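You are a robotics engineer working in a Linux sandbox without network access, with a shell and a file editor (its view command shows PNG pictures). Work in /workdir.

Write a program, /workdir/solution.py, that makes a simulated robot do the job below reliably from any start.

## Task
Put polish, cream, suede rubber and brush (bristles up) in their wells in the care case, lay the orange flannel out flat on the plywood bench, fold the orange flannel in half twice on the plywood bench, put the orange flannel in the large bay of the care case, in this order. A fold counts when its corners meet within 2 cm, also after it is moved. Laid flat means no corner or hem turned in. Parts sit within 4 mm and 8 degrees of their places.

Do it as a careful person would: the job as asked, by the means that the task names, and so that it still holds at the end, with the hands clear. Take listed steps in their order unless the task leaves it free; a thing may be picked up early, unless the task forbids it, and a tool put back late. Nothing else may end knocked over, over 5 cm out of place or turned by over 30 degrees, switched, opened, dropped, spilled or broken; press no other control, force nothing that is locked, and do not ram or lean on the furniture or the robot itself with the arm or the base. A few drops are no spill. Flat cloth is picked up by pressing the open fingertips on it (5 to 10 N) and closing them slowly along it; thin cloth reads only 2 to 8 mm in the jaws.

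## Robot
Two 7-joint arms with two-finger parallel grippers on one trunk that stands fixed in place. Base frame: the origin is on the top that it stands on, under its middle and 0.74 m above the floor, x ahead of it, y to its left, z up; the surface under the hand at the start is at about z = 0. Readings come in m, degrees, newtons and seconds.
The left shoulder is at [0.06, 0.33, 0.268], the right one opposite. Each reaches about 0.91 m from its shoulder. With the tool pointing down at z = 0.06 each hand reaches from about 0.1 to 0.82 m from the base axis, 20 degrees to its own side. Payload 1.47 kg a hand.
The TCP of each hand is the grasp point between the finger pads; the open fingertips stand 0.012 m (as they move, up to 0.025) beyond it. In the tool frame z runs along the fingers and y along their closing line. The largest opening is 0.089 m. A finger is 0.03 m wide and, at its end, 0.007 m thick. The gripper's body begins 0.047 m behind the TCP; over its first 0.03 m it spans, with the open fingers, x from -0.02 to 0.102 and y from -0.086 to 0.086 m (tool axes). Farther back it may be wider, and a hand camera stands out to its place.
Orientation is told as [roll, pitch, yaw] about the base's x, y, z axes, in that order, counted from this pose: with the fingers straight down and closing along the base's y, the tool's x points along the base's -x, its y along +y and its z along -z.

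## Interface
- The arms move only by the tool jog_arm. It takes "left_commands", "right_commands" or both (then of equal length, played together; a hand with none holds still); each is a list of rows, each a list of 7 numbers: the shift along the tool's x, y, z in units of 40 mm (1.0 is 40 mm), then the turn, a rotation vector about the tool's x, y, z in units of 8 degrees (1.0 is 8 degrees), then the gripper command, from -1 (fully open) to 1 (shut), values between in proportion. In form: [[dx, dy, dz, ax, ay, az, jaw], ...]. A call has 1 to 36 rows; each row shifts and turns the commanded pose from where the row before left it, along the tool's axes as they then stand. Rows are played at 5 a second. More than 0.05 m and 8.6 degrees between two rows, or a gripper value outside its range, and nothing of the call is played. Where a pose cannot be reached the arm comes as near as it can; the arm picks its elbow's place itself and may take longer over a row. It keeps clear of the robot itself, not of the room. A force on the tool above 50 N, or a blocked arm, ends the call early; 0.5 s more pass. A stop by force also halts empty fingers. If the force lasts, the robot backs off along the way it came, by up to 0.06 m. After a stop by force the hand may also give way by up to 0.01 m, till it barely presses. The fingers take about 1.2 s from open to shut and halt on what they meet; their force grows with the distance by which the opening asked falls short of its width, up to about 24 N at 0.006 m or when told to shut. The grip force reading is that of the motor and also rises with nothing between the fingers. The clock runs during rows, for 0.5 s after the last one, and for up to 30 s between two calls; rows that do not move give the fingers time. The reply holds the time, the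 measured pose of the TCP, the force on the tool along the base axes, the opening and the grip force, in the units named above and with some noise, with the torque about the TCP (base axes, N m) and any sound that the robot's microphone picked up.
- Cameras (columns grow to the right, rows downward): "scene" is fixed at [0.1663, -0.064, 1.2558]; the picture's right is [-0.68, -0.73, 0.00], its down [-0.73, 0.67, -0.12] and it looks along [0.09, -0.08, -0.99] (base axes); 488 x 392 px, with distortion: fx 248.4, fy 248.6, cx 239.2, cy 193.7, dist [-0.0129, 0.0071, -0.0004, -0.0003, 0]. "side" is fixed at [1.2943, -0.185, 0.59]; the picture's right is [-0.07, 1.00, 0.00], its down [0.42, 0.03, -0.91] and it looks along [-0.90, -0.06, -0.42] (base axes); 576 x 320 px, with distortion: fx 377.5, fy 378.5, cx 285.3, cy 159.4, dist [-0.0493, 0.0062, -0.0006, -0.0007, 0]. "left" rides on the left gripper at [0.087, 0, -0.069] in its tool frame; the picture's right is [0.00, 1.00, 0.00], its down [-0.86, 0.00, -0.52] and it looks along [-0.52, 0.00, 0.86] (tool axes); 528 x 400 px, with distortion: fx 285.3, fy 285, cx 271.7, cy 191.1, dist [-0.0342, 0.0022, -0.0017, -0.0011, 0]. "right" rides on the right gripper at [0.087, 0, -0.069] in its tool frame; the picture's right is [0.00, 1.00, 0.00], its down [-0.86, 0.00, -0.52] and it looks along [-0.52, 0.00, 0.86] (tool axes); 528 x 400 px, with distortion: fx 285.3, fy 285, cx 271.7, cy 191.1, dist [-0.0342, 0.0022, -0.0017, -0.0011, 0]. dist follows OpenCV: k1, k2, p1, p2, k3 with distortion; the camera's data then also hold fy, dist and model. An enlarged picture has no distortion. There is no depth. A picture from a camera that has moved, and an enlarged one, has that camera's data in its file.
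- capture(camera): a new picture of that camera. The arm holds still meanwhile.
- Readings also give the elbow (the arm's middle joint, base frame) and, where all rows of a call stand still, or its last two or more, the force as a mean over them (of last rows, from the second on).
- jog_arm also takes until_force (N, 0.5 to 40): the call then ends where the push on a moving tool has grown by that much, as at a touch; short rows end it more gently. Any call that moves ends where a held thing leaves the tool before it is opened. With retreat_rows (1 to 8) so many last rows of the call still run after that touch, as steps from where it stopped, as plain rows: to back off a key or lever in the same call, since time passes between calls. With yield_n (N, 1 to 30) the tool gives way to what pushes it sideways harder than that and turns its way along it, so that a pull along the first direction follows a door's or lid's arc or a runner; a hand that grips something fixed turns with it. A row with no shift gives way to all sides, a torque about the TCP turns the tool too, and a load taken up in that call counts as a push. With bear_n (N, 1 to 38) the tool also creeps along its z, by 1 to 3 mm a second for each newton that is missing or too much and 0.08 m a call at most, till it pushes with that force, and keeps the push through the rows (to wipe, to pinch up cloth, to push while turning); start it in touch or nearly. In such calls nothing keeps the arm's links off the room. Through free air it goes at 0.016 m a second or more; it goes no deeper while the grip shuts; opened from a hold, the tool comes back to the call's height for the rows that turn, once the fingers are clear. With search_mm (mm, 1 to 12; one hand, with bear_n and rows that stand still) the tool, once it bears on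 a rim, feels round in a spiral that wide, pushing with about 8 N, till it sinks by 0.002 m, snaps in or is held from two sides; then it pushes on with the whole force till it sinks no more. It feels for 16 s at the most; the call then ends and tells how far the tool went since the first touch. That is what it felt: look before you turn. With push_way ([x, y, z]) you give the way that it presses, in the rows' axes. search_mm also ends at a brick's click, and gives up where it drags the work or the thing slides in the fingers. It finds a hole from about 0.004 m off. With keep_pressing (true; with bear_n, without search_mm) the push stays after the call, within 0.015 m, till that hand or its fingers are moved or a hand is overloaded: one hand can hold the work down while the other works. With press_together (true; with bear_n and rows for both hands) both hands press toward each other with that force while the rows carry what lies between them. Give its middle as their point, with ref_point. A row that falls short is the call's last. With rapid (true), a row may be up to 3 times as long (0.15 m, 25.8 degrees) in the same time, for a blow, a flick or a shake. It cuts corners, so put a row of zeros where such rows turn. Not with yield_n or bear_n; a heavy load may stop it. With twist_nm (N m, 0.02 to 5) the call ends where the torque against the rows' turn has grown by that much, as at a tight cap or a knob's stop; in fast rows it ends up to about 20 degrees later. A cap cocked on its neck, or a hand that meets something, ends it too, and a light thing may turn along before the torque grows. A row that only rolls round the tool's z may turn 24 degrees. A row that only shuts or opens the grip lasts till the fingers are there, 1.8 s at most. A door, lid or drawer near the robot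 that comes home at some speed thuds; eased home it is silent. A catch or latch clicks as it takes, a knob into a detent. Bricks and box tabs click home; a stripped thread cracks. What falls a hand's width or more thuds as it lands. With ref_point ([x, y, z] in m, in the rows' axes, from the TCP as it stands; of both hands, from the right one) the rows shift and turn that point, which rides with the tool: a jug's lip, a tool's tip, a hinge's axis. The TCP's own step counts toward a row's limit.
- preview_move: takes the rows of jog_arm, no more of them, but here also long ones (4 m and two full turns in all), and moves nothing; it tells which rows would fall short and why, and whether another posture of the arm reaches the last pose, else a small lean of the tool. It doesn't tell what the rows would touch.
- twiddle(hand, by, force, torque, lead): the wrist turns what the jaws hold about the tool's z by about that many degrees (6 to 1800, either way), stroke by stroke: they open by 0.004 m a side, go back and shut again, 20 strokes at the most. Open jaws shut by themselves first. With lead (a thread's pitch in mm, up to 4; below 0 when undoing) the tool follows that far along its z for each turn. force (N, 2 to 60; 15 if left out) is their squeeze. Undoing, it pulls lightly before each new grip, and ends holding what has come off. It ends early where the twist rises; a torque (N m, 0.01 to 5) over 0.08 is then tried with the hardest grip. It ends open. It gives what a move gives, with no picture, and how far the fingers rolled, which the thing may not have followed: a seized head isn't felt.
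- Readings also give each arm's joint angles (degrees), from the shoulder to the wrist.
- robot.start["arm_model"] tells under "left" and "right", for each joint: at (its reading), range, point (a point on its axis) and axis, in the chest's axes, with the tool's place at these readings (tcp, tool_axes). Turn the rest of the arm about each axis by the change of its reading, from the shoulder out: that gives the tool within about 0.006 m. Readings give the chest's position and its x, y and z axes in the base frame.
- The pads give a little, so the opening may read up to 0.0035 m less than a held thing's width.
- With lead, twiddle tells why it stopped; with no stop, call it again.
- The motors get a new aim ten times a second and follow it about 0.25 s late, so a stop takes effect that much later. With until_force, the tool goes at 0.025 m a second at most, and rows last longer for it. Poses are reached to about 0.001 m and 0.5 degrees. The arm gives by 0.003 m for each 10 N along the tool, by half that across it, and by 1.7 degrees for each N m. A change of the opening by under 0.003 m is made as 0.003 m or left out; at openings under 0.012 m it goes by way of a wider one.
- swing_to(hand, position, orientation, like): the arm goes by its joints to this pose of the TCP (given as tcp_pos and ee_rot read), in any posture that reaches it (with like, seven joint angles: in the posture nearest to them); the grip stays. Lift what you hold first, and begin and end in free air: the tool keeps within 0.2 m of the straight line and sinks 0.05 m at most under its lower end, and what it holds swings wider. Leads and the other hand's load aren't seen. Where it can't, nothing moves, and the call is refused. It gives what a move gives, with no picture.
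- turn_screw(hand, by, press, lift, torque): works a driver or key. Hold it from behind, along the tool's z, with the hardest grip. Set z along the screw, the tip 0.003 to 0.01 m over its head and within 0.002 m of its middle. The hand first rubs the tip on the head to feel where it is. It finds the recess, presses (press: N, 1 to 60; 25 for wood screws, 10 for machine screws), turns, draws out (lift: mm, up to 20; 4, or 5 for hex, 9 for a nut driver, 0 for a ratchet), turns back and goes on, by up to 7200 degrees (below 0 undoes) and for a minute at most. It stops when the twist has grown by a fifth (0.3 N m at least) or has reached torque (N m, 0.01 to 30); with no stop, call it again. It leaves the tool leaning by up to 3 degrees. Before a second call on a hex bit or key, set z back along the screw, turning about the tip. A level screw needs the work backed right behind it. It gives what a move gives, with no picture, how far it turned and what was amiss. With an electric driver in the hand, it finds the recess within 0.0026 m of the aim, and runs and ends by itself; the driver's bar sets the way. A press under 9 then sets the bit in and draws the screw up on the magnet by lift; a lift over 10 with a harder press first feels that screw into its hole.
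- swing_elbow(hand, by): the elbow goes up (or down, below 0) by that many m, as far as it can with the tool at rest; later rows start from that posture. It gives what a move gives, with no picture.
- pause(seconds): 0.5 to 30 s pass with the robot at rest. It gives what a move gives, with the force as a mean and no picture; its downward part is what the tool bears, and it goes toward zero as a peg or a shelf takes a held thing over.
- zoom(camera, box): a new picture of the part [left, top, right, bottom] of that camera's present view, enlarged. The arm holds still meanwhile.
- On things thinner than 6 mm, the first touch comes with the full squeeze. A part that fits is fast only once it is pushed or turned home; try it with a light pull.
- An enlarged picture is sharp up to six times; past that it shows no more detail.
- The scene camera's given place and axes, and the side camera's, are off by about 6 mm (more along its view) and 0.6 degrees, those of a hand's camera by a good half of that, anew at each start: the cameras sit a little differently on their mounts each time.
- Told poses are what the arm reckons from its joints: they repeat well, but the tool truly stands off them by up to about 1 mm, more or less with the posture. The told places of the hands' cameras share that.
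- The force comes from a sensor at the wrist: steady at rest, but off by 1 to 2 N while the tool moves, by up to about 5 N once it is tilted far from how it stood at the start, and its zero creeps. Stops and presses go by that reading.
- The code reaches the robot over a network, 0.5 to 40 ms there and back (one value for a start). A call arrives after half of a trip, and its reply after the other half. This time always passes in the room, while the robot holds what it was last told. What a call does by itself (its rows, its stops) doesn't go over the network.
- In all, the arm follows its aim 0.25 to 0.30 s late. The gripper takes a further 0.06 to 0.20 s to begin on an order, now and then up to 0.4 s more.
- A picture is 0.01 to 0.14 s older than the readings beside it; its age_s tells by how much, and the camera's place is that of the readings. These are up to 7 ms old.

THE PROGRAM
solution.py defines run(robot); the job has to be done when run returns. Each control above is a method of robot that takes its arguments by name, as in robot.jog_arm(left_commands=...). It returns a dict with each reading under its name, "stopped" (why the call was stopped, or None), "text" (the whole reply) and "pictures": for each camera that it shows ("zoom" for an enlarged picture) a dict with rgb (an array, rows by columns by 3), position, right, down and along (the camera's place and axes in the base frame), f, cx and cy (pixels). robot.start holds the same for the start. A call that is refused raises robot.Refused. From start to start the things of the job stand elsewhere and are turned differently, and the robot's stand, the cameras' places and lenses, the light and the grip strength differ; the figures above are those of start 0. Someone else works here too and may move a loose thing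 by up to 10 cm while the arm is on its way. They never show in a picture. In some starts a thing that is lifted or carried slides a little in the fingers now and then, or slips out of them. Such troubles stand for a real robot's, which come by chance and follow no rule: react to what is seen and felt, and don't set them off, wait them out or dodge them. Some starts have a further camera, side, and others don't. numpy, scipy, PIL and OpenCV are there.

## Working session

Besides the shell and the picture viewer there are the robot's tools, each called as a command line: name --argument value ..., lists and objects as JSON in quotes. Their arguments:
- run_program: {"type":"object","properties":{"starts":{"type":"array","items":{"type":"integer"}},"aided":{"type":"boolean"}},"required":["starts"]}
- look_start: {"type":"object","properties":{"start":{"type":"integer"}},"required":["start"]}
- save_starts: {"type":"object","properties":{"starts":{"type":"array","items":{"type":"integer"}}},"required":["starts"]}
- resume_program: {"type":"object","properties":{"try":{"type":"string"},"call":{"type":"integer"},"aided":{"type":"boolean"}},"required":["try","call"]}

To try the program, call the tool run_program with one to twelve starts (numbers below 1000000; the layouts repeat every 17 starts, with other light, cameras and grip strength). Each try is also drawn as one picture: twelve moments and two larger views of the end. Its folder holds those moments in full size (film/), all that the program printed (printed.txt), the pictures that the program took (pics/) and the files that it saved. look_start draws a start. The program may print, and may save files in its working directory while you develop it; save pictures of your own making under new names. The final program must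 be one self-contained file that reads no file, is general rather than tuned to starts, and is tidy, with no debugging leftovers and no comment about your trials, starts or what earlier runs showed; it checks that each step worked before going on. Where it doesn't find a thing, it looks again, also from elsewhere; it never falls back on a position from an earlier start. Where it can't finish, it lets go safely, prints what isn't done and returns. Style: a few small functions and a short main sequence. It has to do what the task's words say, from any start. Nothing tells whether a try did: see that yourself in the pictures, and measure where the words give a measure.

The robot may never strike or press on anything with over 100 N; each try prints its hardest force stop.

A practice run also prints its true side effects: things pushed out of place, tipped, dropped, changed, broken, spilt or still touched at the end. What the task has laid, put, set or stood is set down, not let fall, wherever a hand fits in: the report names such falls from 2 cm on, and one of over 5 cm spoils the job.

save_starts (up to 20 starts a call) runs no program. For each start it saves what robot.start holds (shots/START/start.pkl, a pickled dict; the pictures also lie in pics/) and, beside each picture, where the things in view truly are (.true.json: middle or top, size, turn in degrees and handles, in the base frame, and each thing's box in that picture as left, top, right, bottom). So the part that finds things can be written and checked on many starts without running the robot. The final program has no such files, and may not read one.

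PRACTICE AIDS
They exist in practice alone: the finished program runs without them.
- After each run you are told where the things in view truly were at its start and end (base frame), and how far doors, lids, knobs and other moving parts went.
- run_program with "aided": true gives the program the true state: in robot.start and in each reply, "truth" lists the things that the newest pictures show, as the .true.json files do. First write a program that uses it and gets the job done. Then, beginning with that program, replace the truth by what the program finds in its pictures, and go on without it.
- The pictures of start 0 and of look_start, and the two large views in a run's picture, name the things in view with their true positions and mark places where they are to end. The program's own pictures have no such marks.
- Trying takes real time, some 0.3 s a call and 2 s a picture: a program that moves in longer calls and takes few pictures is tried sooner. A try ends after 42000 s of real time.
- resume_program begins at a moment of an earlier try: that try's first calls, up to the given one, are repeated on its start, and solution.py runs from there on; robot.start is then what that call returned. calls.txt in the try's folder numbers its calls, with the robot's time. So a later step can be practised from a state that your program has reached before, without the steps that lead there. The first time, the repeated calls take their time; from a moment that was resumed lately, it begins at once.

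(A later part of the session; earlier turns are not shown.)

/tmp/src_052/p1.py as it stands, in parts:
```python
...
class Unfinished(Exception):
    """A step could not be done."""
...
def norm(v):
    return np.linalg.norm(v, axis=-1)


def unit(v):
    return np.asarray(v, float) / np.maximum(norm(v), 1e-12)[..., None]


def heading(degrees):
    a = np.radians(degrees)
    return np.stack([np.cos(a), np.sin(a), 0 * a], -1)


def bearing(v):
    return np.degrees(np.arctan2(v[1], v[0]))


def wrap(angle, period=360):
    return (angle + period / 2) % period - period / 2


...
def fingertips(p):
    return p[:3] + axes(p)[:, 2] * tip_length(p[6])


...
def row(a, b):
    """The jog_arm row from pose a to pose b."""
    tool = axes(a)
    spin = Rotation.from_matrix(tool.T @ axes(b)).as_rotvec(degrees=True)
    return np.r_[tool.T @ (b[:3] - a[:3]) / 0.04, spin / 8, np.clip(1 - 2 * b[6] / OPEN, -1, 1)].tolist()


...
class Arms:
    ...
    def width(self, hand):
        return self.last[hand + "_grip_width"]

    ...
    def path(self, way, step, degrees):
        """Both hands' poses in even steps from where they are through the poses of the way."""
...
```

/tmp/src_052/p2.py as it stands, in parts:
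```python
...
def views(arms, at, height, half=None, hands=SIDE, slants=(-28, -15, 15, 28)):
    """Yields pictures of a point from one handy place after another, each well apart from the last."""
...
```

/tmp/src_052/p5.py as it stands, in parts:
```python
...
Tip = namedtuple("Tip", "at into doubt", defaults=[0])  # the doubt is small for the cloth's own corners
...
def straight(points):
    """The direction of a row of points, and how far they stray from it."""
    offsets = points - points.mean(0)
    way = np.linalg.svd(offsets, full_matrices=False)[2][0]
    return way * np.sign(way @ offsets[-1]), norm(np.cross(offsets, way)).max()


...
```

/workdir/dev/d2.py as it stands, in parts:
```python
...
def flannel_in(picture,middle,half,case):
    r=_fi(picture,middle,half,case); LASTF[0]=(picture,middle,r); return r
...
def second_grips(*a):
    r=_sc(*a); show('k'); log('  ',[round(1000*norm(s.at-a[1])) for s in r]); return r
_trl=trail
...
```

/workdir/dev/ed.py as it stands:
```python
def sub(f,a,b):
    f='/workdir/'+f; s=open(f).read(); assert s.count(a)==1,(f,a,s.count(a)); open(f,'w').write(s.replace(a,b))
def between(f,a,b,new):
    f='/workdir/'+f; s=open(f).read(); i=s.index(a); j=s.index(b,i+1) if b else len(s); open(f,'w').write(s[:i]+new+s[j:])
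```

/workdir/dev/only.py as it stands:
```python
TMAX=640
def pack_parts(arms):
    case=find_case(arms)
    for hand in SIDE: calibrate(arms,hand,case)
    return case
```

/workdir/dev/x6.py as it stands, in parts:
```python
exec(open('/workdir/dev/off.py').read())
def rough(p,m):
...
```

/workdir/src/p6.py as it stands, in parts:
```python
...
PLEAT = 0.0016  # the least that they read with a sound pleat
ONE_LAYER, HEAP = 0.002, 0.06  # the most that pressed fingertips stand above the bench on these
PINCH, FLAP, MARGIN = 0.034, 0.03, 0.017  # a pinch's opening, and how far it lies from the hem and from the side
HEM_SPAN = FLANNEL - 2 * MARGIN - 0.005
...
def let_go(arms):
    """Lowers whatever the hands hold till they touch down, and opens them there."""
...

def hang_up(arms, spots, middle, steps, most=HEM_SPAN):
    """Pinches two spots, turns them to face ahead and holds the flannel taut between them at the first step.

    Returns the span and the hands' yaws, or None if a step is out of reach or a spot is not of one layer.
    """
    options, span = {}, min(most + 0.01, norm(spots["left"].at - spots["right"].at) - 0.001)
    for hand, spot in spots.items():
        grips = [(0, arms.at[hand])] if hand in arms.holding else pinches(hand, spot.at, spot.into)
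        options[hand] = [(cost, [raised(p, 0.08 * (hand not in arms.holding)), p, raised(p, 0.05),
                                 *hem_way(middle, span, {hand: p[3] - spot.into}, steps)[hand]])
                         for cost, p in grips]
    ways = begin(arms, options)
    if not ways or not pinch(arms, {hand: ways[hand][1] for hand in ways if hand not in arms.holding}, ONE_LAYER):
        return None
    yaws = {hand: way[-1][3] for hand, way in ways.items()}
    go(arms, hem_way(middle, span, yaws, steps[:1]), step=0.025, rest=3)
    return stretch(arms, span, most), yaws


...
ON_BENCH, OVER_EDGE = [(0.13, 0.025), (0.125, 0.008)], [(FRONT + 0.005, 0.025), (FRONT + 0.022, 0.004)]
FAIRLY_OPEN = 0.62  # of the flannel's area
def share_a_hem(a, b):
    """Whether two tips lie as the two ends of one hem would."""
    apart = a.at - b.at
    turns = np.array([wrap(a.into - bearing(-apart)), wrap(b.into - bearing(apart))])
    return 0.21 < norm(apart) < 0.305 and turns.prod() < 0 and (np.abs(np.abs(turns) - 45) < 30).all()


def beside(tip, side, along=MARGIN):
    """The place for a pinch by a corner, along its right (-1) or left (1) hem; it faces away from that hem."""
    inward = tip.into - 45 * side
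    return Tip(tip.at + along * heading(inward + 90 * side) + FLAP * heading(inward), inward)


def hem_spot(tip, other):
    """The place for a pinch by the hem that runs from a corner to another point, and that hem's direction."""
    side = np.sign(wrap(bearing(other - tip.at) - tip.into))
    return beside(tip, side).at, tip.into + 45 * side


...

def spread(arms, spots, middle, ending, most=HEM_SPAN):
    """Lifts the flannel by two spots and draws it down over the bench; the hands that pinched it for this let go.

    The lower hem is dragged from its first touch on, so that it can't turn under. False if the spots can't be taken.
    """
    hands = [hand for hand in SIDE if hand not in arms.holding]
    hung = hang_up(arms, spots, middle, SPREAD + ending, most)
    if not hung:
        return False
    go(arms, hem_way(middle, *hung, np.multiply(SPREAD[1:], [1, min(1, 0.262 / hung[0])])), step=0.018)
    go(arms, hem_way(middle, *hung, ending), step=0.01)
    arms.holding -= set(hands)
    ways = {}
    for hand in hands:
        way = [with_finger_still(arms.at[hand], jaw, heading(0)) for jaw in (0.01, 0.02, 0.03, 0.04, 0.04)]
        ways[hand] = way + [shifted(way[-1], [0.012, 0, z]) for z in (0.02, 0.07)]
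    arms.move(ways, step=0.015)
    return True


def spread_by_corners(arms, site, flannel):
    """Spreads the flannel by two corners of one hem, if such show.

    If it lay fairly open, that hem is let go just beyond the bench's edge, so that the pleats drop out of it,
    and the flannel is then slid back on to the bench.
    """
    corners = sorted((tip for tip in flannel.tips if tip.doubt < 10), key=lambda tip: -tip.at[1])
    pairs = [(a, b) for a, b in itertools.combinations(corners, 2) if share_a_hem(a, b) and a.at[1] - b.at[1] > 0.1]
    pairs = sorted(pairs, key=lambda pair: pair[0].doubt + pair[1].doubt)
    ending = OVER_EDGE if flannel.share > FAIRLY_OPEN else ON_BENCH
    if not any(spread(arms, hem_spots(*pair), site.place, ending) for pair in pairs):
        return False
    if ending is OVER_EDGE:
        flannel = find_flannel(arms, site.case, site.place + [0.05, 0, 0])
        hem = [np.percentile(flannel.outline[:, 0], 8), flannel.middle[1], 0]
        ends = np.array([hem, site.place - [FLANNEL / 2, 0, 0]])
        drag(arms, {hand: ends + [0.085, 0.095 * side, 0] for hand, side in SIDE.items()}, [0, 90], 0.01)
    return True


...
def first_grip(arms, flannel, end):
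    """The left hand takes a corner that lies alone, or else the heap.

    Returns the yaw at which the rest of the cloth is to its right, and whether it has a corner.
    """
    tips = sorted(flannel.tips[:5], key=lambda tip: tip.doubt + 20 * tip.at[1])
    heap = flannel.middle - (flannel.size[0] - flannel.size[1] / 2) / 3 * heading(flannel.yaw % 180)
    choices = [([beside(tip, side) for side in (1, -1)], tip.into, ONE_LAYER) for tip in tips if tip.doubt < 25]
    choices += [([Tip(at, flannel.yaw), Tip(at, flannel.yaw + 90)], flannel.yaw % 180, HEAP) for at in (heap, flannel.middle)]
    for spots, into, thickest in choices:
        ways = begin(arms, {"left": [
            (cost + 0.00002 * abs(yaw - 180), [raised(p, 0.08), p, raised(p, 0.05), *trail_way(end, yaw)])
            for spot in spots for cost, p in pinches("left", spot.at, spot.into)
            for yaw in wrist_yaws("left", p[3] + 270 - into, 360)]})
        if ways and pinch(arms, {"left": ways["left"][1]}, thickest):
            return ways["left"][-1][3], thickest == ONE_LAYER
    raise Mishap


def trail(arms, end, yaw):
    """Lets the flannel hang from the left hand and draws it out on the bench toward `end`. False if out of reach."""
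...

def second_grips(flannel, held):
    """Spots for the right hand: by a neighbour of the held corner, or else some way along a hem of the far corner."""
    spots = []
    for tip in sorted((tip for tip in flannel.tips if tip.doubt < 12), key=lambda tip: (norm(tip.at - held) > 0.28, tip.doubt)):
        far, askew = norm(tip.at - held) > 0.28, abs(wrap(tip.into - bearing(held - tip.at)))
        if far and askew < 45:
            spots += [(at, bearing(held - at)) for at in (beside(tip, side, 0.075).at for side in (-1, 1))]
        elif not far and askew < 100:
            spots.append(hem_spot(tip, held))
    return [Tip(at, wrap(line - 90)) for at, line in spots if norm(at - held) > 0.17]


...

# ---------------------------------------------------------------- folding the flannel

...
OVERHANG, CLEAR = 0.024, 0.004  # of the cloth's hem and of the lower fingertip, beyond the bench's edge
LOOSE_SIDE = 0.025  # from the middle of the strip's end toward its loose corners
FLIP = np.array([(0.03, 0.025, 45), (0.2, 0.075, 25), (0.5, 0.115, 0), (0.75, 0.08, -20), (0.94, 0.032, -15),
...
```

View /tmp/m.png

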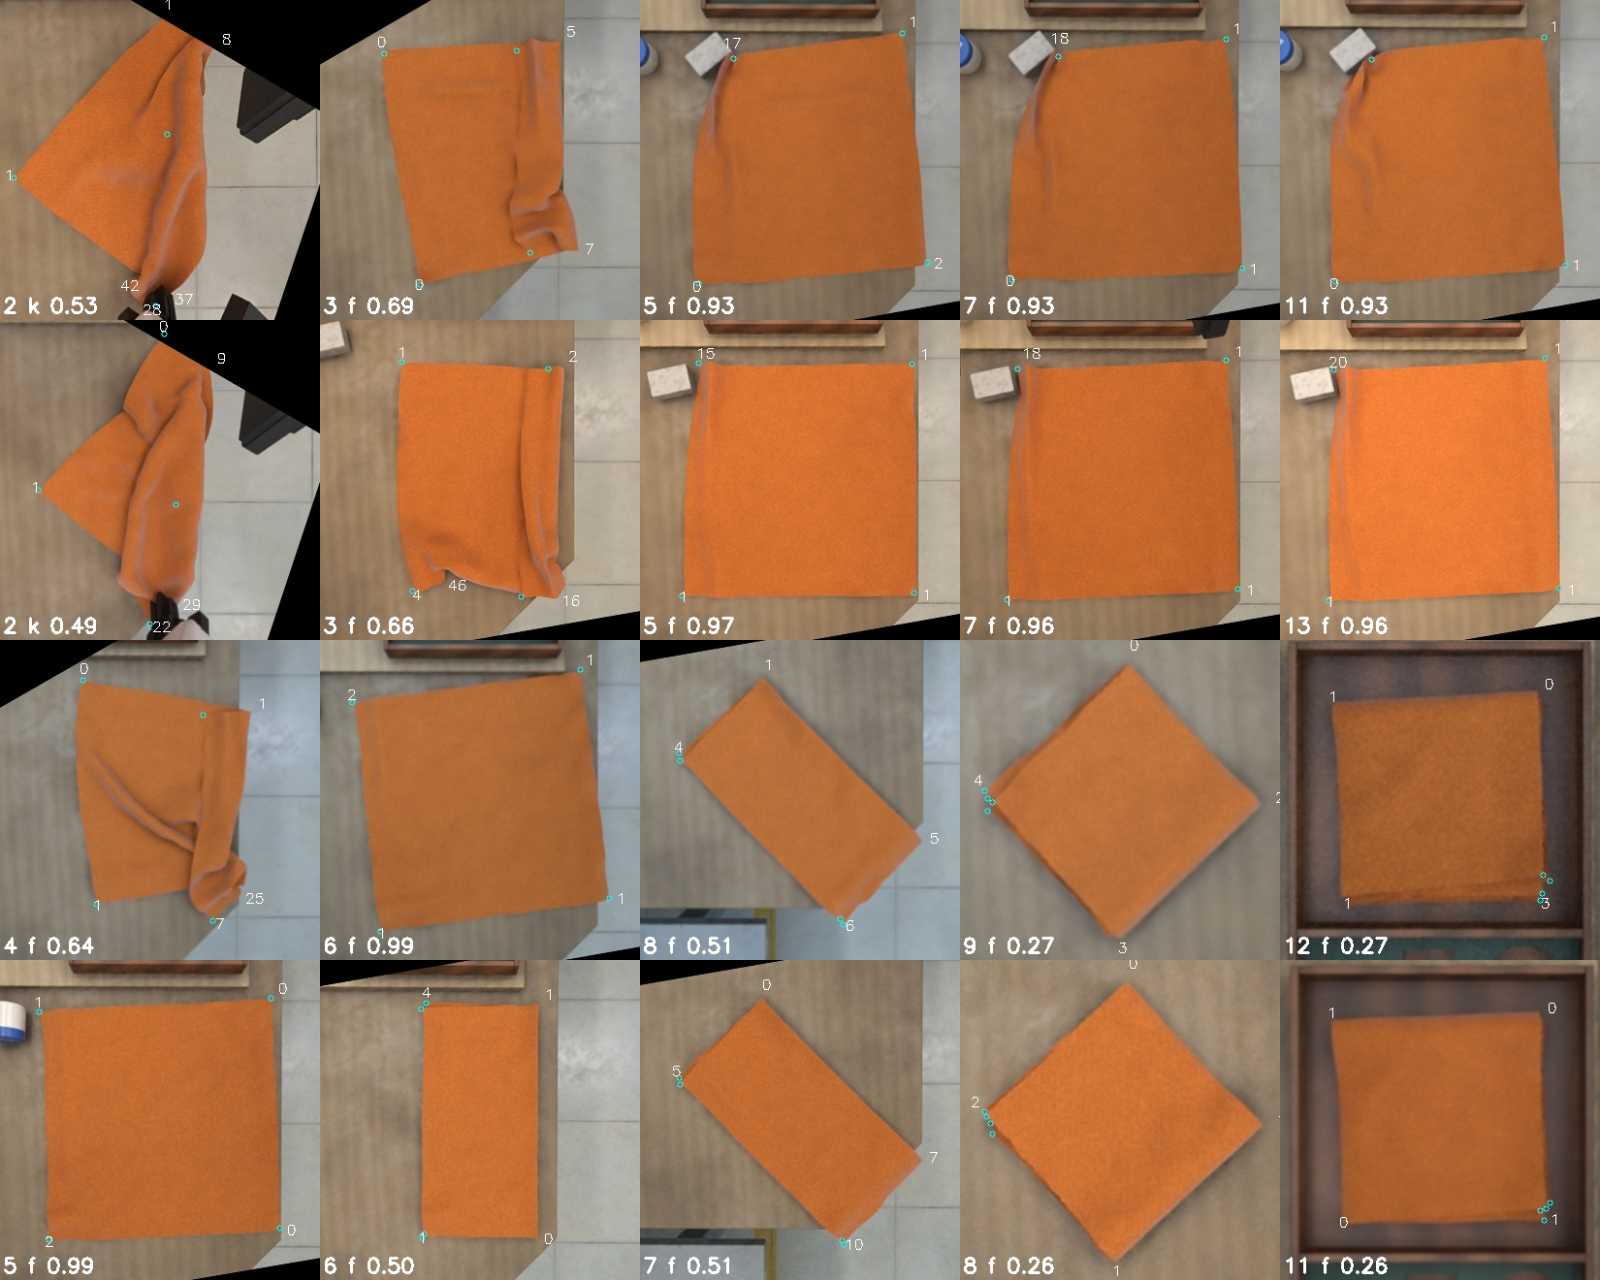

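```bash
cd /workdir; cat > /tmp/e.py <<'E'
import sys; sys.path.insert(0,'/workdir/dev')
from ed import *
f='src/p6.py'
sub(f,"def hang_up(arms, spots, middle, steps, most=HEM_SPAN):","def hang_up(arms, spots, middle, steps, most=HEM_SPAN, thickest=ONE_LAYER):")
sub(f,"or a spot is not of one layer.","or a spot is too thick.")
sub(f,"if hand not in arms.holding}, ONE_LAYER):","if hand not in arms.holding}, thickest):")
sub(f,"def spread(arms, spots, middle, ending, most=HEM_SPAN):","def spread(arms, spots, middle, ending, *limits):")
sub(f,"SPREAD + ending, most)","SPREAD + ending, *limits)")
sub(f,'''    corners = sorted((tip for tip in flannel.tips if tip.doubt < 10), key=lambda tip: -tip.at[1])
    pairs = [(a, b) for a, b in itertools.combinations(corners, 2) if share_a_hem(a, b) and a.at[1] - b.at[1] > 0.1]
    pairs = sorted(pairs, key=lambda pair: pair[0].doubt + pair[1].doubt)
''','')
sub(f,"for pair in pairs):","for pair in corner_pairs(flannel)):")
sub(f,"def beside(",'''def corner_pairs(flannel):
    """The left and right corners of the hems that show and lie more or less across, the clearest first."""
    corners = sorted((tip for tip in flannel.tips if tip.doubt < 10), key=lambda tip: -tip.at[1])
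    pairs = [(a, b) for a, b in itertools.combinations(corners, 2) if share_a_hem(a, b) and a.at[1] - b.at[1] > 0.1]
    return sorted(pairs, key=lambda pair: pair[0].doubt + pair[1].doubt)


def beside(''')
sub(f,"thickest == ONE_LAYER\n",'thickest == ONE_LAYER and arms.width("left") < 2.5 * PLEAT\n')
between(f,'def second_grips','# ---------------------------------------------------------------- folding','''def second_grips(flannel, held, far_too):
    """Spots for the right hand, each with the thickest cloth that will do there.

    A neighbour of the held corner is best. A spot beside the far end halves the cloth unevenly, which bares one.
    """
    grips = [(*hem_spot(tip, held), ONE_LAYER) for tip in flannel.tips
             if tip.doubt < 12 and norm(tip.at - held) < 0.28 and abs(wrap(tip.into - bearing(held - tip.at))) < 100]
    if far_too:
        outline = np.roll(flannel.outline * [1, 1, 0], -np.argmax(norm(flannel.outline - held)), 0)
        spots = [rim.mean(0) + FLAP * heading(bearing(straight(rim)[0]) + 90) for rim in (outline[55:95], outline[-95:-55])]
        wide, narrow = sorted(spots, key=lambda at: -norm(np.cross(at - held, unit(outline[0] - held))))
        grips += [(at, bearing(held - at), most) for at, most in ((narrow, ONE_LAYER), (wide, HEAP), (narrow, HEAP))]
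    return [(Tip(at, wrap(line - 90)), thickest) for at, line, thickest in grips if norm(at - held) > 0.15]


def open_out(arms, site, end, yaw, rounds):
    """The left hand keeps its hold and the right takes one spot after another, till the flannel lies open."""
    spot, middle = site.place + [-0.01, 0.05, 0.002], site.place + [0, 0.03, 0]
    spins, trailing = itertools.cycle((0, 90, 0, -90)), True
    for _ in range(rounds):
        picture = next(views(arms, spot, 0.4, 0.23, slants=(0, -15, 15, -28, 28)), None)
        flannel = picture and flannel_in(picture, spot, 0.25, site.case)
        if not flannel or flannel.share > FAIRLY_OPEN or not trailing and corner_pairs(flannel):
            return
        held = Tip(fingertips(arms.at["left"]), arms.at["left"][3] - yaw)
        trailing = not any(spread(arms, {"left": held, "right": grip}, middle, ON_BENCH, 0.32, thickest)
                           for grip, thickest in second_grips(flannel, held.at, trailing))
        if trailing and not any(trail(arms, end, yaw + spin) for spin in (next(spins), 0)):
            return


def flatten(arms, site, flannel):
    """One try at laying the flannel flat: by two corners in view, or by one and what then shows of another."""
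    if not spread_by_corners(arms, site, flannel):
        end = np.array([0.37, site.place[1] + 0.235, 0])
        yaw, by_corner = first_grip(arms, flannel, end)
        if trail(arms, end, yaw):
            open_out(arms, site, end, yaw, 5 if by_corner else 1)
        let_go(arms)


''')
sub(f,"LOOSE_SIDE = 0.025","LOOSE_SIDE = 0.015")
f='dev/d2.py'
sub(f,"norm(s.at-a[1])) for s in r]","norm(s.at-a[1])) for s,_ in r]")
E
python /tmp/e.py; cat > dev/cq.sh <<'E'
#!/bin/bash
# cq.sh RUN [extra grep -v]: compact cloth log
cd /workdir; dev/cl.sh $1 "REFUSED|POSTURE|^site|no travel|${2:-^zzz}" | sed 's/stopped in row.*left the tool.*/left the tool/; s/:[0-9]*>/>/g; s/ open / /; s/ dent / d/; s/ f t/ t/; s/ g \[.*//; s/ k t[0-9]* .*\] \(0\.[0-9]*\).*/k/; s/^\(  SHORT t [0-9.]* [a-z]*\).*/\1/; s/ \[\] / /' | tr '\n' ' ' | sed 's/#\([0-9]*\) t/\n#\1 t/g; s/==/\n==/g; s/  */ /g' | sed 's/ \[\[[-0-9][^ ]*\]\]\]*//; s/ top-low//; s/faces \([0-9.]*\) \[[^]]*\]/faces \1/; s/NOPINCH /x/g; s/ \[\]//g; s/pinch //g; s/ s[0-9]* / /; s/fold_once\|fold_again\|put_in_bay//'; echo
E
cat >> dev/only.py <<'E'
TMAX=560
_fo=fold_once
def fold_once(*a): raise Unfinished('flat')
E
dev/mk.sh dev/d2.py dev/only.py
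```

```text
(no output)
```

run_program --starts '[2,3,5,8,11,16,19,20,22,25]' --aided true

```text
start 2: the program ran to its end; ended at 947 s after 557 calls; force stops 0; side effects: care flannel on the floor; picture: runs/056_start2/film.png
truly, at the start (base frame, m): red polish tin middle [0.222, -0.315, 0.025], turned 90.0 degrees; blue cream jar middle [0.214, 0.078, 0.021], turned -174.0 degrees; shoe brush middle [0.222, -0.195, 0.028], turned 90.0 degrees; grey suede rubber middle [0.129, -0.071, 0.012], turned 142.0 degrees; orange flannel middle [0.283, 0.155, 0.016], its own corners [[0.351, 0.185, 0.001], [0.253, 0.227, 0.002], [0.185, 0.129, 0.01], [0.363, 0.089, 0.006]], 30% lying open; plywood bench top [0.152, -0.21, 0.0], turned 90.0 degrees; large bay of the care case top [0.392, -0.233, 0.017], turned 90.0 degrees; wooden care case middle [0.392, -0.16, 0.027], turned 90.0 degrees; care kit board middle [0.337, -0.16, 0.006], turned 90.0 degrees
truly, at the end (base frame, m): red polish tin middle [0.222, -0.315, 0.025], turned 90.0 degrees; blue cream jar middle [0.154, 0.054, 0.02], turned 10.0 degrees; shoe brush middle [0.222, -0.195, 0.028], turned 90.0 degrees; grey suede rubber middle [0.129, -0.071, 0.012], turned 142.0 degrees; orange flannel middle [0.563, 0.26, -0.73], its own corners [[0.47, 0.335, -0.736], [0.519, 0.247, -0.739], [0.604, 0.088, -0.735], [0.697, 0.311, -0.717]], 43% lying open; plywood bench top [0.152, -0.21, 0.0], turned 90.0 degrees; large bay of the care case top [0.392, -0.233, 0.017], turned 90.0 degrees
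Not finished: the flannel was not found

start 3: the program ran to its end; ended at 743 s after 427 calls; force stops 0; side effects: none; picture: runs/056_start3/film.png
truly, at the start (base frame, m): red polish tin middle [0.222, -0.315, 0.025], turned 90.0 degrees; blue cream jar middle [0.247, 0.051, 0.021], turned 90.0 degrees; shoe brush middle [0.222, -0.195, 0.028], turned 90.0 degrees; grey suede rubber middle [0.209, -0.022, 0.024], turned -93.0 degrees; orange flannel middle [0.318, 0.18, 0.018], its own corners [[0.406, 0.188, 0.001], [0.308, 0.244, 0.002], [0.21, 0.181, 0.002], [0.386, 0.085, 0.002]], 28% lying open; plywood bench top [0.152, -0.21, 0.0], turned 90.0 degrees; large bay of the care case top [0.392, -0.232, 0.017], turned 90.0 degrees; wooden care case middle [0.392, -0.16, 0.027], turned 90.0 degrees; care kit board middle [0.337, -0.16, 0.006], turned 90.0 degrees
truly, at the end (base frame, m): red polish tin middle [0.222, -0.315, 0.025], turned 90.0 degrees; blue cream jar middle [0.247, 0.051, 0.021], turned 90.0 degrees; shoe brush middle [0.222, -0.195, 0.028], turned 90.0 degrees; grey suede rubber middle [0.209, -0.022, 0.024], turned -93.0 degrees; orange flannel middle [0.503, 0.22, 0.008], its own corners [[0.48, 0.218, 0.001], [0.517, 0.405, -0.003], [0.399, 0.202, 0.001], [0.523, 0.059, 0.019]], 50% lying open; plywood bench top [0.152, -0.21, 0.0], turned 90.0 degrees; large bay of the care case top [0.392, -0.232, 0.017], turned 90.0 degrees; near heel margin middle [0.166, 0.673, 0.186], turned to 77.1 degrees (shut 0.0, open 80.0); near waist margin middle [0.17, 0.726, 0.186], turned to 75.9 degrees (shut 0.0, open 80.0); far heel margin middle [0.108, 0.673, 0.186], turned to 74.5 degrees (shut 0.0, open 80.0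); near ball margin middle [0.176, 0.779, 0.187], turned to 77.9 degrees (shut 0.0, open 80.0); far waist margin middle [0.104, 0.726, 0.186], turned to 74.1 degrees (shut 0.0, open 80.0); far ball margin middle [0.1, 0.779, 0.186], turned to 76.6 degrees (shut 0.0, open 80.0)
truly, parts that move: near heel margin turns from 0 (shut) to 80 (open) degrees: 77.1 at the start, 77.1 to 77.1 on the way, 77.1 at the end; near waist margin turns from 0 (shut) to 80 (open) degrees: 75.9 at the start, 75.9 to 75.9 on the way, 75.9 at the end; far heel margin turns from 0 (shut) to 80 (open) degrees: 74.5 at the start, 74.5 to 74.5 on the way, 74.5 at the end; near ball margin turns from 0 (shut) to 80 (open) degrees: 77.9 at the start, 77.9 to 77.9 on the way, 77.9 at the end; far waist margin turns from 0 (shut) to 80 (open) degrees: 74.1 at the start, 74.1 to 74.1 on the way, 74.1 at the end; far ball margin turns from 0 (shut) to 80 (open) degrees: 76.6 at the start, 76.6 to 76.6 on the way, 76.6 at the end
Not finished: practice limit

start 5: the program ran to its end; ended at 368 s after 193 calls; force stops 0; side effects: none; picture: runs/056_start5/film.png
truly, at the start (base frame, m): red polish tin middle [0.222, -0.315, 0.025], turned 90.0 degrees; blue cream jar middle [0.188, -0.003, 0.033], turned -89.0 degrees; shoe brush middle [0.222, -0.195, 0.028], turned 90.0 degrees; grey suede rubber middle [0.152, -0.08, 0.02], turned -146.0 degrees; orange flannel middle [0.249, 0.14, 0.021], its own corners [[0.339, 0.163, 0.001], [0.253, 0.209, 0.002], [0.144, 0.153, 0.001], [0.285, 0.056, 0.004]], 27% lying open; plywood bench top [0.152, -0.21, 0.0], turned 90.0 degrees; large bay of the care case top [0.392, -0.232, 0.017], turned 90.0 degrees; wooden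 care case middle [0.392, -0.16, 0.027], turned 90.0 degrees; care kit board middle [0.337, -0.16, 0.006], turned 90.0 degrees
truly, at the end (base frame, m): red polish tin middle [0.222, -0.315, 0.025], turned 90.0 degrees; blue cream jar middle [0.188, -0.003, 0.033], turned -89.0 degrees; shoe brush middle [0.222, -0.195, 0.028], turned 90.0 degrees; grey suede rubber middle [0.152, -0.08, 0.02], turned -146.0 degrees; orange flannel middle [0.395, 0.2, 0.001], its own corners [[0.249, 0.344, 0.006], [0.254, 0.05, 0.001], [0.548, 0.055, 0.001], [0.541, 0.351, 0.002]], 99% lying open; plywood bench top [0.152, -0.21, 0.0], turned 90.0 degrees; large bay of the care case top [0.392, -0.232, 0.017], turned 90.0 degrees; near heel margin middle [0.166, 0.673, 0.186], turned to 77.1 degrees (shut 0.0, open 80.0); near waist margin middle [0.17, 0.726, 0.186], turned to 75.9 degrees (shut 0.0, open 80.0); far heel margin middle [0.108, 0.673, 0.186], turned to 74.5 degrees (shut 0.0, open 80.0); near ball margin middle [0.176, 0.779, 0.187], turned to 77.9 degrees (shut 0.0, open 80.0); far waist margin middle [0.104, 0.726, 0.186], turned to 74.1 degrees (shut 0.0, open 80.0); far ball margin middle [0.1, 0.779, 0.186], turned to 76.6 degrees (shut 0.0, open 80.0)
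truly, parts that move: near heel margin turns from 0 (shut) to 80 (open) degrees: 77.1 at the start, 77.1 to 77.1 on the way, 77.1 at the end; near waist margin turns from 0 (shut) to 80 (open) degrees: 75.9 at the start, 75.9 to 75.9 on the way, 75.9 at the end; far heel margin turns from 0 (shut) to 80 (open) degrees: 74.5 at the start, 74.5 to 74.5 on the way, 74.5 at the end; near ball margin turns from 0 (shut) to 80 (open) degrees: 77.9 at the start, 77.9 to 77.9 on the way, 77.9 at the end; far waist margin turns from 0 (shut) to 80 (open) degrees: 74.1 at the start, 74.1 to 74.1 on the way, 74.1 at the end; far ball margin turns from 0 (shut) to 80 (open) degrees: 76.6 at the start, 76.6 to 76.6 on the way, 76.6 at the end
Not finished: flat

start 8: the program ran to its end; ended at 567 s after 314 calls; force stops 0; side effects: none; picture: runs/056_start8/film.png
truly, at the start (base frame, m): red polish tin middle [0.222, -0.315, 0.025], turned 90.0 degrees; blue cream jar middle [0.194, -0.041, 0.033], turned 144.0 degrees; shoe brush middle [0.222, -0.195, 0.028], turned 90.0 degrees; grey suede rubber middle [0.158, -0.124, 0.021], turned -170.0 degrees; orange flannel middle [0.305, 0.166, 0.017], its own corners [[0.391, 0.169, 0.007], [0.304, 0.236, 0.002], [0.202, 0.164, 0.006], [0.347, 0.075, 0.005]], 29% lying open; plywood bench top [0.152, -0.21, 0.0], turned 90.0 degrees; large bay of the care case top [0.392, -0.232, 0.017], turned 90.0 degrees; wooden care case middle [0.392, -0.16, 0.027], turned 90.0 degrees; care kit board middle [0.337, -0.16, 0.006], turned 90.0 degrees
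truly, at the end (base frame, m): red polish tin middle [0.222, -0.315, 0.025], turned 90.0 degrees; blue cream jar middle [0.194, -0.041, 0.033], turned 144.0 degrees; shoe brush middle [0.222, -0.195, 0.028], turned 90.0 degrees; grey suede rubber middle [0.158, -0.124, 0.021], turned -170.0 degrees; orange flannel middle [0.527, 0.247, 0.011], its own corners [[0.529, 0.069, 0.001], [0.504, 0.339, 0.01], [0.459, 0.375, 0.005], [0.489, 0.264, 0.004]], 26% lying open; plywood bench top [0.152, -0.21, 0.0], turned 90.0 degrees; large bay of the care case top [0.392, -0.233, 0.017], turned 90.0 degrees; near heel margin middle [0.166, 0.673, 0.186], turned to 77.1 degrees (shut 0.0, open 80.0); near waist margin middle [0.17, 0.726, 0.186], turned to 75.9 degrees (shut 0.0, open 80.0); far heel margin middle [0.108, 0.673, 0.186], turned to 74.5 degrees (shut 0.0, open 80.0)
truly, parts that move: near heel margin turns from 0 (shut) to 80 (open) degrees: 77.1 at the start, 77.1 to 77.1 on the way, 77.1 at the end; near waist margin turns from 0 (shut) to 80 (open) degrees: 75.9 at the start, 75.9 to 75.9 on the way, 75.9 at the end; far heel margin turns from 0 (shut) to 80 (open) degrees: 74.5 at the start, 74.5 to 74.5 on the way, 74.5 at the end
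Not finished: practice limit

start 11: the program ran to its end; ended at 222 s after 122 calls; force stops 0; side effects: none; picture: runs/056_start11/film.png
truly, at the start (base frame, m): red polish tin middle [0.222, -0.315, 0.025], turned 90.0 degrees; blue cream jar middle [0.13, -0.108, 0.021], turned -84.0 degrees; shoe brush middle [0.222, -0.195, 0.028], turned 90.0 degrees; grey suede rubber middle [0.125, -0.019, 0.012], turned 5.0 degrees; orange flannel middle [0.381, 0.199, 0.017], its own corners [[0.472, 0.214, 0.001], [0.364, 0.272, 0.002], [0.271, 0.184, 0.001], [0.473, 0.125, 0.003]], 32% lying open; plywood bench top [0.152, -0.21, 0.0], turned 90.0 degrees; large bay of the care case top [0.392, -0.232, 0.017], turned 90.0 degrees; wooden care case middle [0.392, -0.16, 0.027], turned 90.0 degrees; care kit board middle [0.337, -0.16, 0.006], turned 90.0 degrees
truly, at the end (base frame, m): red polish tin middle [0.222, -0.315, 0.025], turned 90.0 degrees; blue cream jar middle [0.13, -0.108, 0.021], turned -84.0 degrees; shoe brush middle [0.222, -0.195, 0.028], turned 90.0 degrees; grey suede rubber middle [0.125, -0.019, 0.012], turned 5.0 degrees; orange flannel middle [0.395, 0.199, 0.001], its own corners [[0.547, 0.345, 0.001], [0.54, 0.05, 0.001], [0.246, 0.054, 0.009], [0.256, 0.346, 0.001]], 99% lying open; plywood bench top [0.152, -0.21, 0.0], turned 90.0 degrees; large bay of the care case top [0.392, -0.232, 0.017], turned 90.0 degrees
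Not finished: flat

start 16: the program ran to its end; ended at 582 s after 309 calls; force stops 0; side effects: none; picture: runs/056_start16/film.png
truly, at the start (base frame, m): red polish tin middle [0.272, -0.315, 0.025], turned 90.0 degrees; blue cream jar middle [0.192, -0.046, 0.021], turned 63.0 degrees; shoe brush middle [0.214, -0.169, 0.028], turned 13.0 degrees; grey suede rubber middle [0.33, 0.073, 0.012], turned 91.0 degrees; orange flannel middle [0.306, 0.239, 0.021], its own corners [[0.382, 0.26, 0.001], [0.273, 0.29, 0.002], [0.244, 0.266, 0.025], [0.394, 0.145, 0.003]], 23% lying open; plywood bench top [0.202, -0.21, 0.0], turned 90.0 degrees; large bay of the care case top [0.442, -0.232, 0.017], turned 90.0 degrees; wooden care case middle [0.442, -0.16, 0.027], turned 90.0 degrees; care kit board middle [0.387, -0.16, 0.006], turned 90.0 degrees
truly, at the end (base frame, m): red polish tin middle [0.272, -0.315, 0.025], turned 90.0 degrees; blue cream jar middle [0.192, -0.046, 0.021], turned 63.0 degrees; shoe brush middle [0.214, -0.169, 0.028], turned 13.0 degrees; grey suede rubber middle [0.328, 0.075, 0.012], turned 61.0 degrees; orange flannel middle [0.445, 0.2, 0.003], its own corners [[0.587, 0.352, 0.001], [0.593, 0.056, 0.001], [0.342, 0.056, 0.001], [0.29, 0.337, 0.001]], 93% lying open; plywood bench top [0.202, -0.21, 0.0], turned 90.0 degrees; large bay of the care case top [0.442, -0.232, 0.017], turned 90.0 degrees
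Not finished: practice limit

start 19: the program ran to its end; ended at 640 s after 331 calls; force stops 0; side effects: none; picture: runs/056_start19/film.png
truly, at the start (base frame, m): red polish tin middle [0.222, -0.315, 0.025], turned 90.0 degrees; blue cream jar middle [0.214, 0.078, 0.021], turned -174.0 degrees; shoe brush middle [0.222, -0.195, 0.028], turned 90.0 degrees; grey suede rubber middle [0.129, -0.071, 0.012], turned 142.0 degrees; orange flannel middle [0.283, 0.155, 0.016], its own corners [[0.351, 0.185, 0.001], [0.253, 0.227, 0.002], [0.185, 0.129, 0.01], [0.363, 0.089, 0.006]], 30% lying open; plywood bench top [0.152, -0.21, 0.0], turned 90.0 degrees; large bay of the care case top [0.392, -0.233, 0.017], turned 90.0 degrees; wooden care case middle [0.392, -0.16, 0.027], turned 90.0 degrees; care kit board middle [0.337, -0.16, 0.006], turned 90.0 degrees
truly, at the end (base frame, m): red polish tin middle [0.222, -0.315, 0.025], turned 90.0 degrees; blue cream jar middle [0.16, 0.053, 0.02], turned 12.0 degrees; shoe brush middle [0.222, -0.195, 0.028], turned 90.0 degrees; grey suede rubber middle [0.129, -0.071, 0.012], turned 142.0 degrees; orange flannel middle [0.502, 0.218, 0.007], its own corners [[0.509, 0.405, -0.025], [0.431, 0.227, 0.005], [0.535, 0.012, 0.01], [0.381, 0.219, 0.001]], 40% lying open; plywood bench top [0.152, -0.21, 0.0], turned 90.0 degrees; large bay of the care case top [0.392, -0.233, 0.017], turned 90.0 degrees
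truly, parts that move: near heel margin turns from 0 (shut) to 80 (open) degrees: 77.1 at the start, 77.1 to 77.1 on the way, 77.1 at the end
Not finished: practice limit

start 20: the program ran to its end; ended at 465 s after 250 calls; force stops 0; side effects: none; picture: runs/056_start20/film.png
truly, at the start (base frame, m): red polish tin middle [0.222, -0.315, 0.025], turned 90.0 degrees; blue cream jar middle [0.247, 0.051, 0.021], turned 90.0 degrees; shoe brush middle [0.222, -0.195, 0.028], turned 90.0 degrees; grey suede rubber middle [0.209, -0.022, 0.024], turned -93.0 degrees; orange flannel middle [0.318, 0.18, 0.018], its own corners [[0.406, 0.188, 0.001], [0.308, 0.244, 0.002], [0.21, 0.181, 0.002], [0.386, 0.085, 0.002]], 28% lying open; plywood bench top [0.152, -0.21, 0.0], turned 90.0 degrees; large bay of the care case top [0.392, -0.232, 0.017], turned 90.0 degrees; wooden care case middle [0.392, -0.16, 0.027], turned 90.0 degrees; care kit board middle [0.337, -0.16, 0.006], turned 90.0 degrees
truly, at the end (base frame, m): red polish tin middle [0.222, -0.315, 0.025], turned 90.0 degrees; blue cream jar middle [0.247, 0.051, 0.021], turned 90.0 degrees; shoe brush middle [0.222, -0.195, 0.028], turned 90.0 degrees; grey suede rubber middle [0.209, -0.022, 0.024], turned -93.0 degrees; orange flannel middle [0.393, 0.2, 0.001], its own corners [[0.535, 0.354, 0.001], [0.544, 0.06, 0.002], [0.268, 0.049, 0.001], [0.243, 0.345, 0.001]], 98% lying open; plywood bench top [0.152, -0.21, 0.0], turned 90.0 degrees; large bay of the care case top [0.392, -0.232, 0.017], turned 90.0 degrees; near heel margin middle [0.166, 0.673, 0.186], turned to 77.1 degrees (shut 0.0, open 80.0); far heel margin middle [0.108, 0.673, 0.186], turned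 to 74.5 degrees (shut 0.0, open 80.0)
truly, parts that move: near heel margin turns from 0 (shut) to 80 (open) degrees: 77.1 at the start, 77.1 to 77.1 on the way, 77.1 at the end; far heel margin turns from 0 (shut) to 80 (open) degrees: 74.5 at the start, 74.5 to 74.5 on the way, 74.5 at the end
Not finished: flat

start 22: the program ran to its end; ended at 589 s after 307 calls; force stops 0; side effects: none; picture: runs/056_start22/film.png
truly, at the start (base frame, m): red polish tin middle [0.222, -0.315, 0.025], turned 90.0 degrees; blue cream jar middle [0.188, -0.003, 0.033], turned -89.0 degrees; shoe brush middle [0.222, -0.195, 0.028], turned 90.0 degrees; grey suede rubber middle [0.152, -0.08, 0.02], turned -146.0 degrees; orange flannel middle [0.249, 0.14, 0.021], its own corners [[0.339, 0.163, 0.001], [0.253, 0.209, 0.002], [0.144, 0.153, 0.001], [0.285, 0.056, 0.004]], 27% lying open; plywood bench top [0.152, -0.21, 0.0], turned 90.0 degrees; large bay of the care case top [0.392, -0.232, 0.017], turned 90.0 degrees; wooden care case middle [0.392, -0.16, 0.027], turned 90.0 degrees; care kit board middle [0.337, -0.16, 0.006], turned 90.0 degrees
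truly, at the end (base frame, m): red polish tin middle [0.222, -0.315, 0.025], turned 90.0 degrees; blue cream jar middle [0.188, -0.003, 0.033], turned -89.0 degrees; shoe brush middle [0.222, -0.195, 0.028], turned 90.0 degrees; grey suede rubber middle [0.152, -0.08, 0.02], turned -146.0 degrees; orange flannel middle [0.492, 0.188, -0.017], its own corners [[0.553, 0.068, -0.116], [0.567, 0.346, -0.072], [0.342, 0.313, 0.001], [0.391, 0.031, 0.009]], 68% lying open; plywood bench top [0.152, -0.21, 0.0], turned 90.0 degrees; large bay of the care case top [0.392, -0.233, 0.017], turned 90.0 degrees; far heel margin middle [0.108, 0.673, 0.186], turned to 74.5 degrees (shut 0.0, open 80.0)
truly, parts that move: far heel margin turns from 0 (shut) to 80 (open) degrees: 74.5 at the start, 74.5 to 74.5 on the way, 74.5 at the end
Not finished: practice limit

start 25: the program ran to its end; ended at 572 s after 321 calls; force stops 0; side effects: none; picture: runs/056_start25/film.png
truly, at the start (base frame, m): red polish tin middle [0.222, -0.315, 0.025], turned 90.0 degrees; blue cream jar middle [0.194, -0.041, 0.033], turned 144.0 degrees; shoe brush middle [0.222, -0.195, 0.028], turned 90.0 degrees; grey suede rubber middle [0.158, -0.124, 0.021], turned -170.0 degrees; orange flannel middle [0.305, 0.166, 0.017], its own corners [[0.391, 0.169, 0.007], [0.304, 0.236, 0.002], [0.202, 0.164, 0.006], [0.347, 0.075, 0.005]], 29% lying open; plywood bench top [0.152, -0.21, 0.0], turned 90.0 degrees; large bay of the care case top [0.392, -0.232, 0.017], turned 90.0 degrees; wooden care case middle [0.392, -0.16, 0.027], turned 90.0 degrees; care kit board middle [0.337, -0.16, 0.006], turned 90.0 degrees
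truly, at the end (base frame, m): red polish tin middle [0.222, -0.315, 0.025], turned 90.0 degrees; blue cream jar middle [0.194, -0.041, 0.033], turned 144.0 degrees; shoe brush middle [0.222, -0.195, 0.028], turned 90.0 degrees; grey suede rubber middle [0.158, -0.124, 0.021], turned -170.0 degrees; orange flannel middle [0.395, 0.203, 0.002], its own corners [[0.534, 0.359, 0.001], [0.242, 0.336, 0.002], [0.259, 0.046, 0.003], [0.549, 0.068, 0.012]], 99% lying open; plywood bench top [0.152, -0.21, 0.0], turned 90.0 degrees; large bay of the care case top [0.392, -0.232, 0.017], turned 90.0 degrees; near heel margin middle [0.166, 0.673, 0.186], turned to 77.1 degrees (shut 0.0, open 80.0); far heel margin middle [0.108, 0.673, 0.186], turned to 74.5 degrees (shut 0.0, open 80.0)
truly, parts that move: near heel margin turns from 0 (shut) to 80 (open) degrees: 77.1 at the start, 77.1 to 77.1 on the way, 77.1 at the end; far heel margin turns from 0 (shut) to 80 (open) degrees: 74.5 at the start, 74.5 to 74.5 on the way, 74.5 at the end
Not finished: practice limit
```

```bash
cd /workdir; dev/cq.sh 056
```

```text
== start11 
#0 t35 [206,180] d56 r29 0.32 l=1.4 [2.3] T0 #1k [169,217,262,217] r1=1.7 [2.3] sp 168>204 
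#2 t139 [297,241] d41 r23 0.74 l=1.4 r=1.3 [2.3,2.3] EDGE 
#3 t189 [298,227] d9 r4 0.78 
#4 t219 [301,299] d11 r5 [0] 0.99 END t222 0.99 
== start16 
#0 t35 [193,162] d76 r23 0.23 l=1.1 [2.5] T0 #1k [227,249,227] xr=3.0 xr=2.5 r=2.6 [1.7] sp 226>274 
#2 t163 [294,242] d105 r22 0.66 l=1.1 r=1.7 [2.5,2.5] EDGE 
#3 t214 [299,235] d10 r11 0.82 
#4 t243 [298,297] d43 r26 0.94 l=0.9 r=1.8 [2.5,2.5] EDGE 
#5 t300 [299,239] d5 r6 0.84 
#6 t330 [298,297] d45 r29 0.93 l=1.0 r=1.8 [2.5,2.5] EDGE 
#7 t383 [298,239] d5 r6 0.83 
#8 t413 [298,297] d48 r29 0.93 l=1.2 r=1.6 [2.5,2.5] EDGE 
#9 t462 [299,239] d5 r6 0.84 
#10 t492 [299,296] d46 r29 0.93 l=0.9 r=1.5 [2.5,2.8] EDGE 
#11 t548 [298,235] d8 r11 0.82 
#12 t579 [299,297] d46 r30 0.93 END t582 0.93 
== start19 
#0 t35 [203,175] d78 r22 0.30 xl=4.5 l=1.2 [2.3] T0 #1k [168] xr1=3.4 T0 #2k [185,201,156] xr=3.0 xr=2.2 SHORT t 177.6 right r2=1.9 [4.3] sp 155>179 
#3 t220 [298,141] d88 r22 0.31 xl=1.9 xl=2.8 l=1.7 [3.6] T0 #4k [164,152,179] no plan {'left': 1,'right': 3} xr2=3.3 xr1=1.8 T0 #5k [155,155,157,157] no plan {'left': 1,'right': 3} r=1.8 [3.2] sp 154>184 #6k [172,153] xr=4.2 xr=7.3 T90 #7k T0 #8k [154] SHORT t 503.5 right r1=1.7 [3.6] sp 153>153 
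#9 t534 [198,185] d47 r25 0.30 l=1.9 [2.3] T0 #10k [253,271,253] r=1.3 [2.3] sp 252>300 
#11 t637 [385,168] d129 r25 0.40 END t640 0.40 
== start2 
#0 t35 [205,177] d79 r23 0.30 xl=2.3 xl=4.5 l=1.2 [2.3] T0 #1k [189,178,163] xr=3.4 xr1=3.4 r2=2.7 [2.8] sp 162>168 
#2 t183 [262,131] d61 r26 0.29 xl=2.4 r=2.6 xl=12.4 r=3.0 xl=2.2 xl=2.9 xl=2.8 l=1.4 [2.3] T0 #3k [220,209,183,198,183] r=1.9 [2.8] sp 219>285 #4k [157] no plan {'left': 1,'right': 5} T0 #5k [165,186,187,186] xr1=4.0 xr=2.1 r=2.6 [2.3] sp 186>222 #6k T90 #7k [163,163] xr1=2.6 r1=2.9 [2.1] sp 162>228 
#8 t548 [322,144] d94 r26 0.36 xl=2.2 l=2.0 [2.8] T0 #9k [206,214,206,200,206] xr=3.1 xr=3.0 xr=3.6 r=3.0 [2.8] sp 199>235 #10k [195,215] r=1.6 [2.3] sp 194>290 #11k T0 #12k [222,229,198,227,182,190,182] xr=3.2 r=2.0 [3.7] #13k [219] r=1.6 [2.3] sp 218>296 END t947 0.43 
== start20 
#0 t36 [208,172] d63 r29 0.28 l=1.2 [2.4] T0 #1k [198,240,236,240] r=1.9 [2.4] 
#2 t140 [299,212] d21 r18 0.69 l=1.4 r=1.2 [2.4,2.4] EDGE 
#3 t186 [298,230] d10 r9 0.78 
#4 t216 [300,295] d19 r18 0.98 l=1.3 r=1.1 [2.4,2.4] EDGE 
#5 t265 [299,239] d8 r6 0.83 
#6 t294 [299,295] d21 r21 0.98 l=1.4 r=1.2 [2.4,2.4] EDGE 
#7 t347 [298,229] d9 r8 0.80 
#8 t377 [299,295] d20 r20 0.98 l=1.5 r=1.1 [2.4,2.4] EDGE 
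#9 t430 [298,234] d10 r9 0.80 
#10 t462 [299,295] d17 r18 [0] 0.98 END t465 0.98 
== start22 
#0 t45 [202,175] d72 r26 0.27 xl1=3.1 l=1.1 [2.4] T0 #1k [194,207,170,186,170] xr1=2.2 r=1.6 [2.4] sp 206>278 
#2 t186 [293,172] d96 r23 0.35 l=1.2 r=1.8 [2.4,2.4] sp 182>212 
#3 t267 [287,199] d58 r25 0.49 SHORT t 307.1 right l=1.3 r=1.4 [2.7,2.1] 
#4 t334 [319,210] d107 r22 0.45 xl=2.0 l=1.2 [2.4] T0 #5k [293,311,293] r=0.9 [2.1] sp 292>316 
#6 t438 [389,173] d134 r16 0.41 l=1.4 r=1.5 [1.5,2.1] 
#7 t494 [287,283] d38 r22 0.85 xl=1.2 r=1.2 l=1.1 r=0.9 [2.7,2.4] sp 233>251 EDGE 
#8 t586 [293,212] d28 r12 0.68 END t589 0.68 
== start25 
#0 t35 [236,160] d72 r27 0.29 xl=4.6 xl=2.6 l=1.4 [9.9] T0 #1k [221,240,245,236,214,236] xr=2.4 xr=2.3 xr=2.4 xr=2.2 r=1.9 [5.0] sp 213>231 
#2 t209 [304,139] d29 r20 0.40 xl=1.1 r=2.2 l=2.0 [2.3] T0 #3k [234,241,234] xr=11.2 r=2.0 [2.3] sp 240>270 #4k T0 #5k [194,201,216,201] SHORT t 364.5 right r=1.8 [8.9] sp 193>223 
#6 t410 [318,159] d50 r26 0.46 l=1.4 r=1.2 [2.0,2.3] sp 238>250 
#7 t460 [304,222] d33 r26 0.72 xl=1.5 r=1.6 l=1.0 r=1.5 [2.3,2.0] sp 234>240 EDGE 
#8 t538 [299,231] d25 r14 0.77 
#9 t568 [298,297] d9 r16 [0] 0.99 END t572 0.99 
== start3 
#0 t35 [209,174] d61 r29 0.28 l=1.1 [1.9] T0 #1k [252,252,224,201,224] xr=3.1 xr=3.9 xr=3.5 xr=3.8 xr=3.3 T0 #2k [231,250,231] xr=2.4 SHORT t 204.5 right r=2.3 [1.9] sp 249>285 
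#3 t246 [309,207] d95 r26 0.45 l=1.3 [2.4] T0 #4k [171,240,257,240] xr1=3.8 xr=2.8 xr=2.0 xr=2.8 T0 #5k [161,235,249,235] xr2=4.5 xr=2.5 xr=2.2 xr=2.2 T90 #6k [237,168,229,193,234,193] xr=3.4 xr1=3.6 xr=3.6 xr=4.0 SHORT t 564.4 right r=3.5 [2.9] sp 233>269 #7k [212,246,251] xr=3.4 xr=6.1 xr=4.2 T0 #8k [264,258,264] xr=2.5 xr=2.2 SHORT t 703.7 right r=2.2 [1.9] sp 263>293 
#9 t740 [290,241] d141 r27 0.50 END t743 0.50 
== start5 
#0 t37 [203,177] d72 r27 0.27 xl1=2.9 l=1.3 [2.6] T0 #1k [221,225,183,203,183] xr=2.7 xr=2.7 xr=2.9 xr=2.7 r=2.9 [2.6] sp 182>206 
#2 t232 [296,213] d103 r21 0.55 l=1.2 r=1.7 [2.6,2.9] 
#3 t289 [307,247] d18 r15 0.79 l=1.3 r=1.7 [2.6,2.6] EDGE 
#4 t334 [299,236] d12 r12 0.81 
#5 t364 [299,299] d7 r9 [0] 0.99 END t368 0.99 
== start8 
#0 t35 [235,159] d74 r27 0.29 xl=4.8 xl=2.5 l1=1.9 [4.0] T0 #1k [179,173,172,158,172] xr1=2.3 xr1=2.1 xr=2.7 r2=4.4 [2.7] sp 157>157 
#2 t192 [295,131] d59 r23 0.34 xl=3.5 xl=9.0 l=1.6 [2.5] T0 #3k [238,249,238] r=1.6 [2.7] 
#4 t315 [329,130] d60 r28 0.35 xl=1.2 r=13.0 xl=3.3 l=1.6 [2.5] T0 #5k T0 #6k T90 #7k T0 #8k [161] r=1.8 [4.5] sp 160>202 #9k [226,220] xr=2.1 r=1.8 [2.7] sp 219>225 
#10 t565 [313,110] d65 r22 0.26 END t567 0.26 
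```

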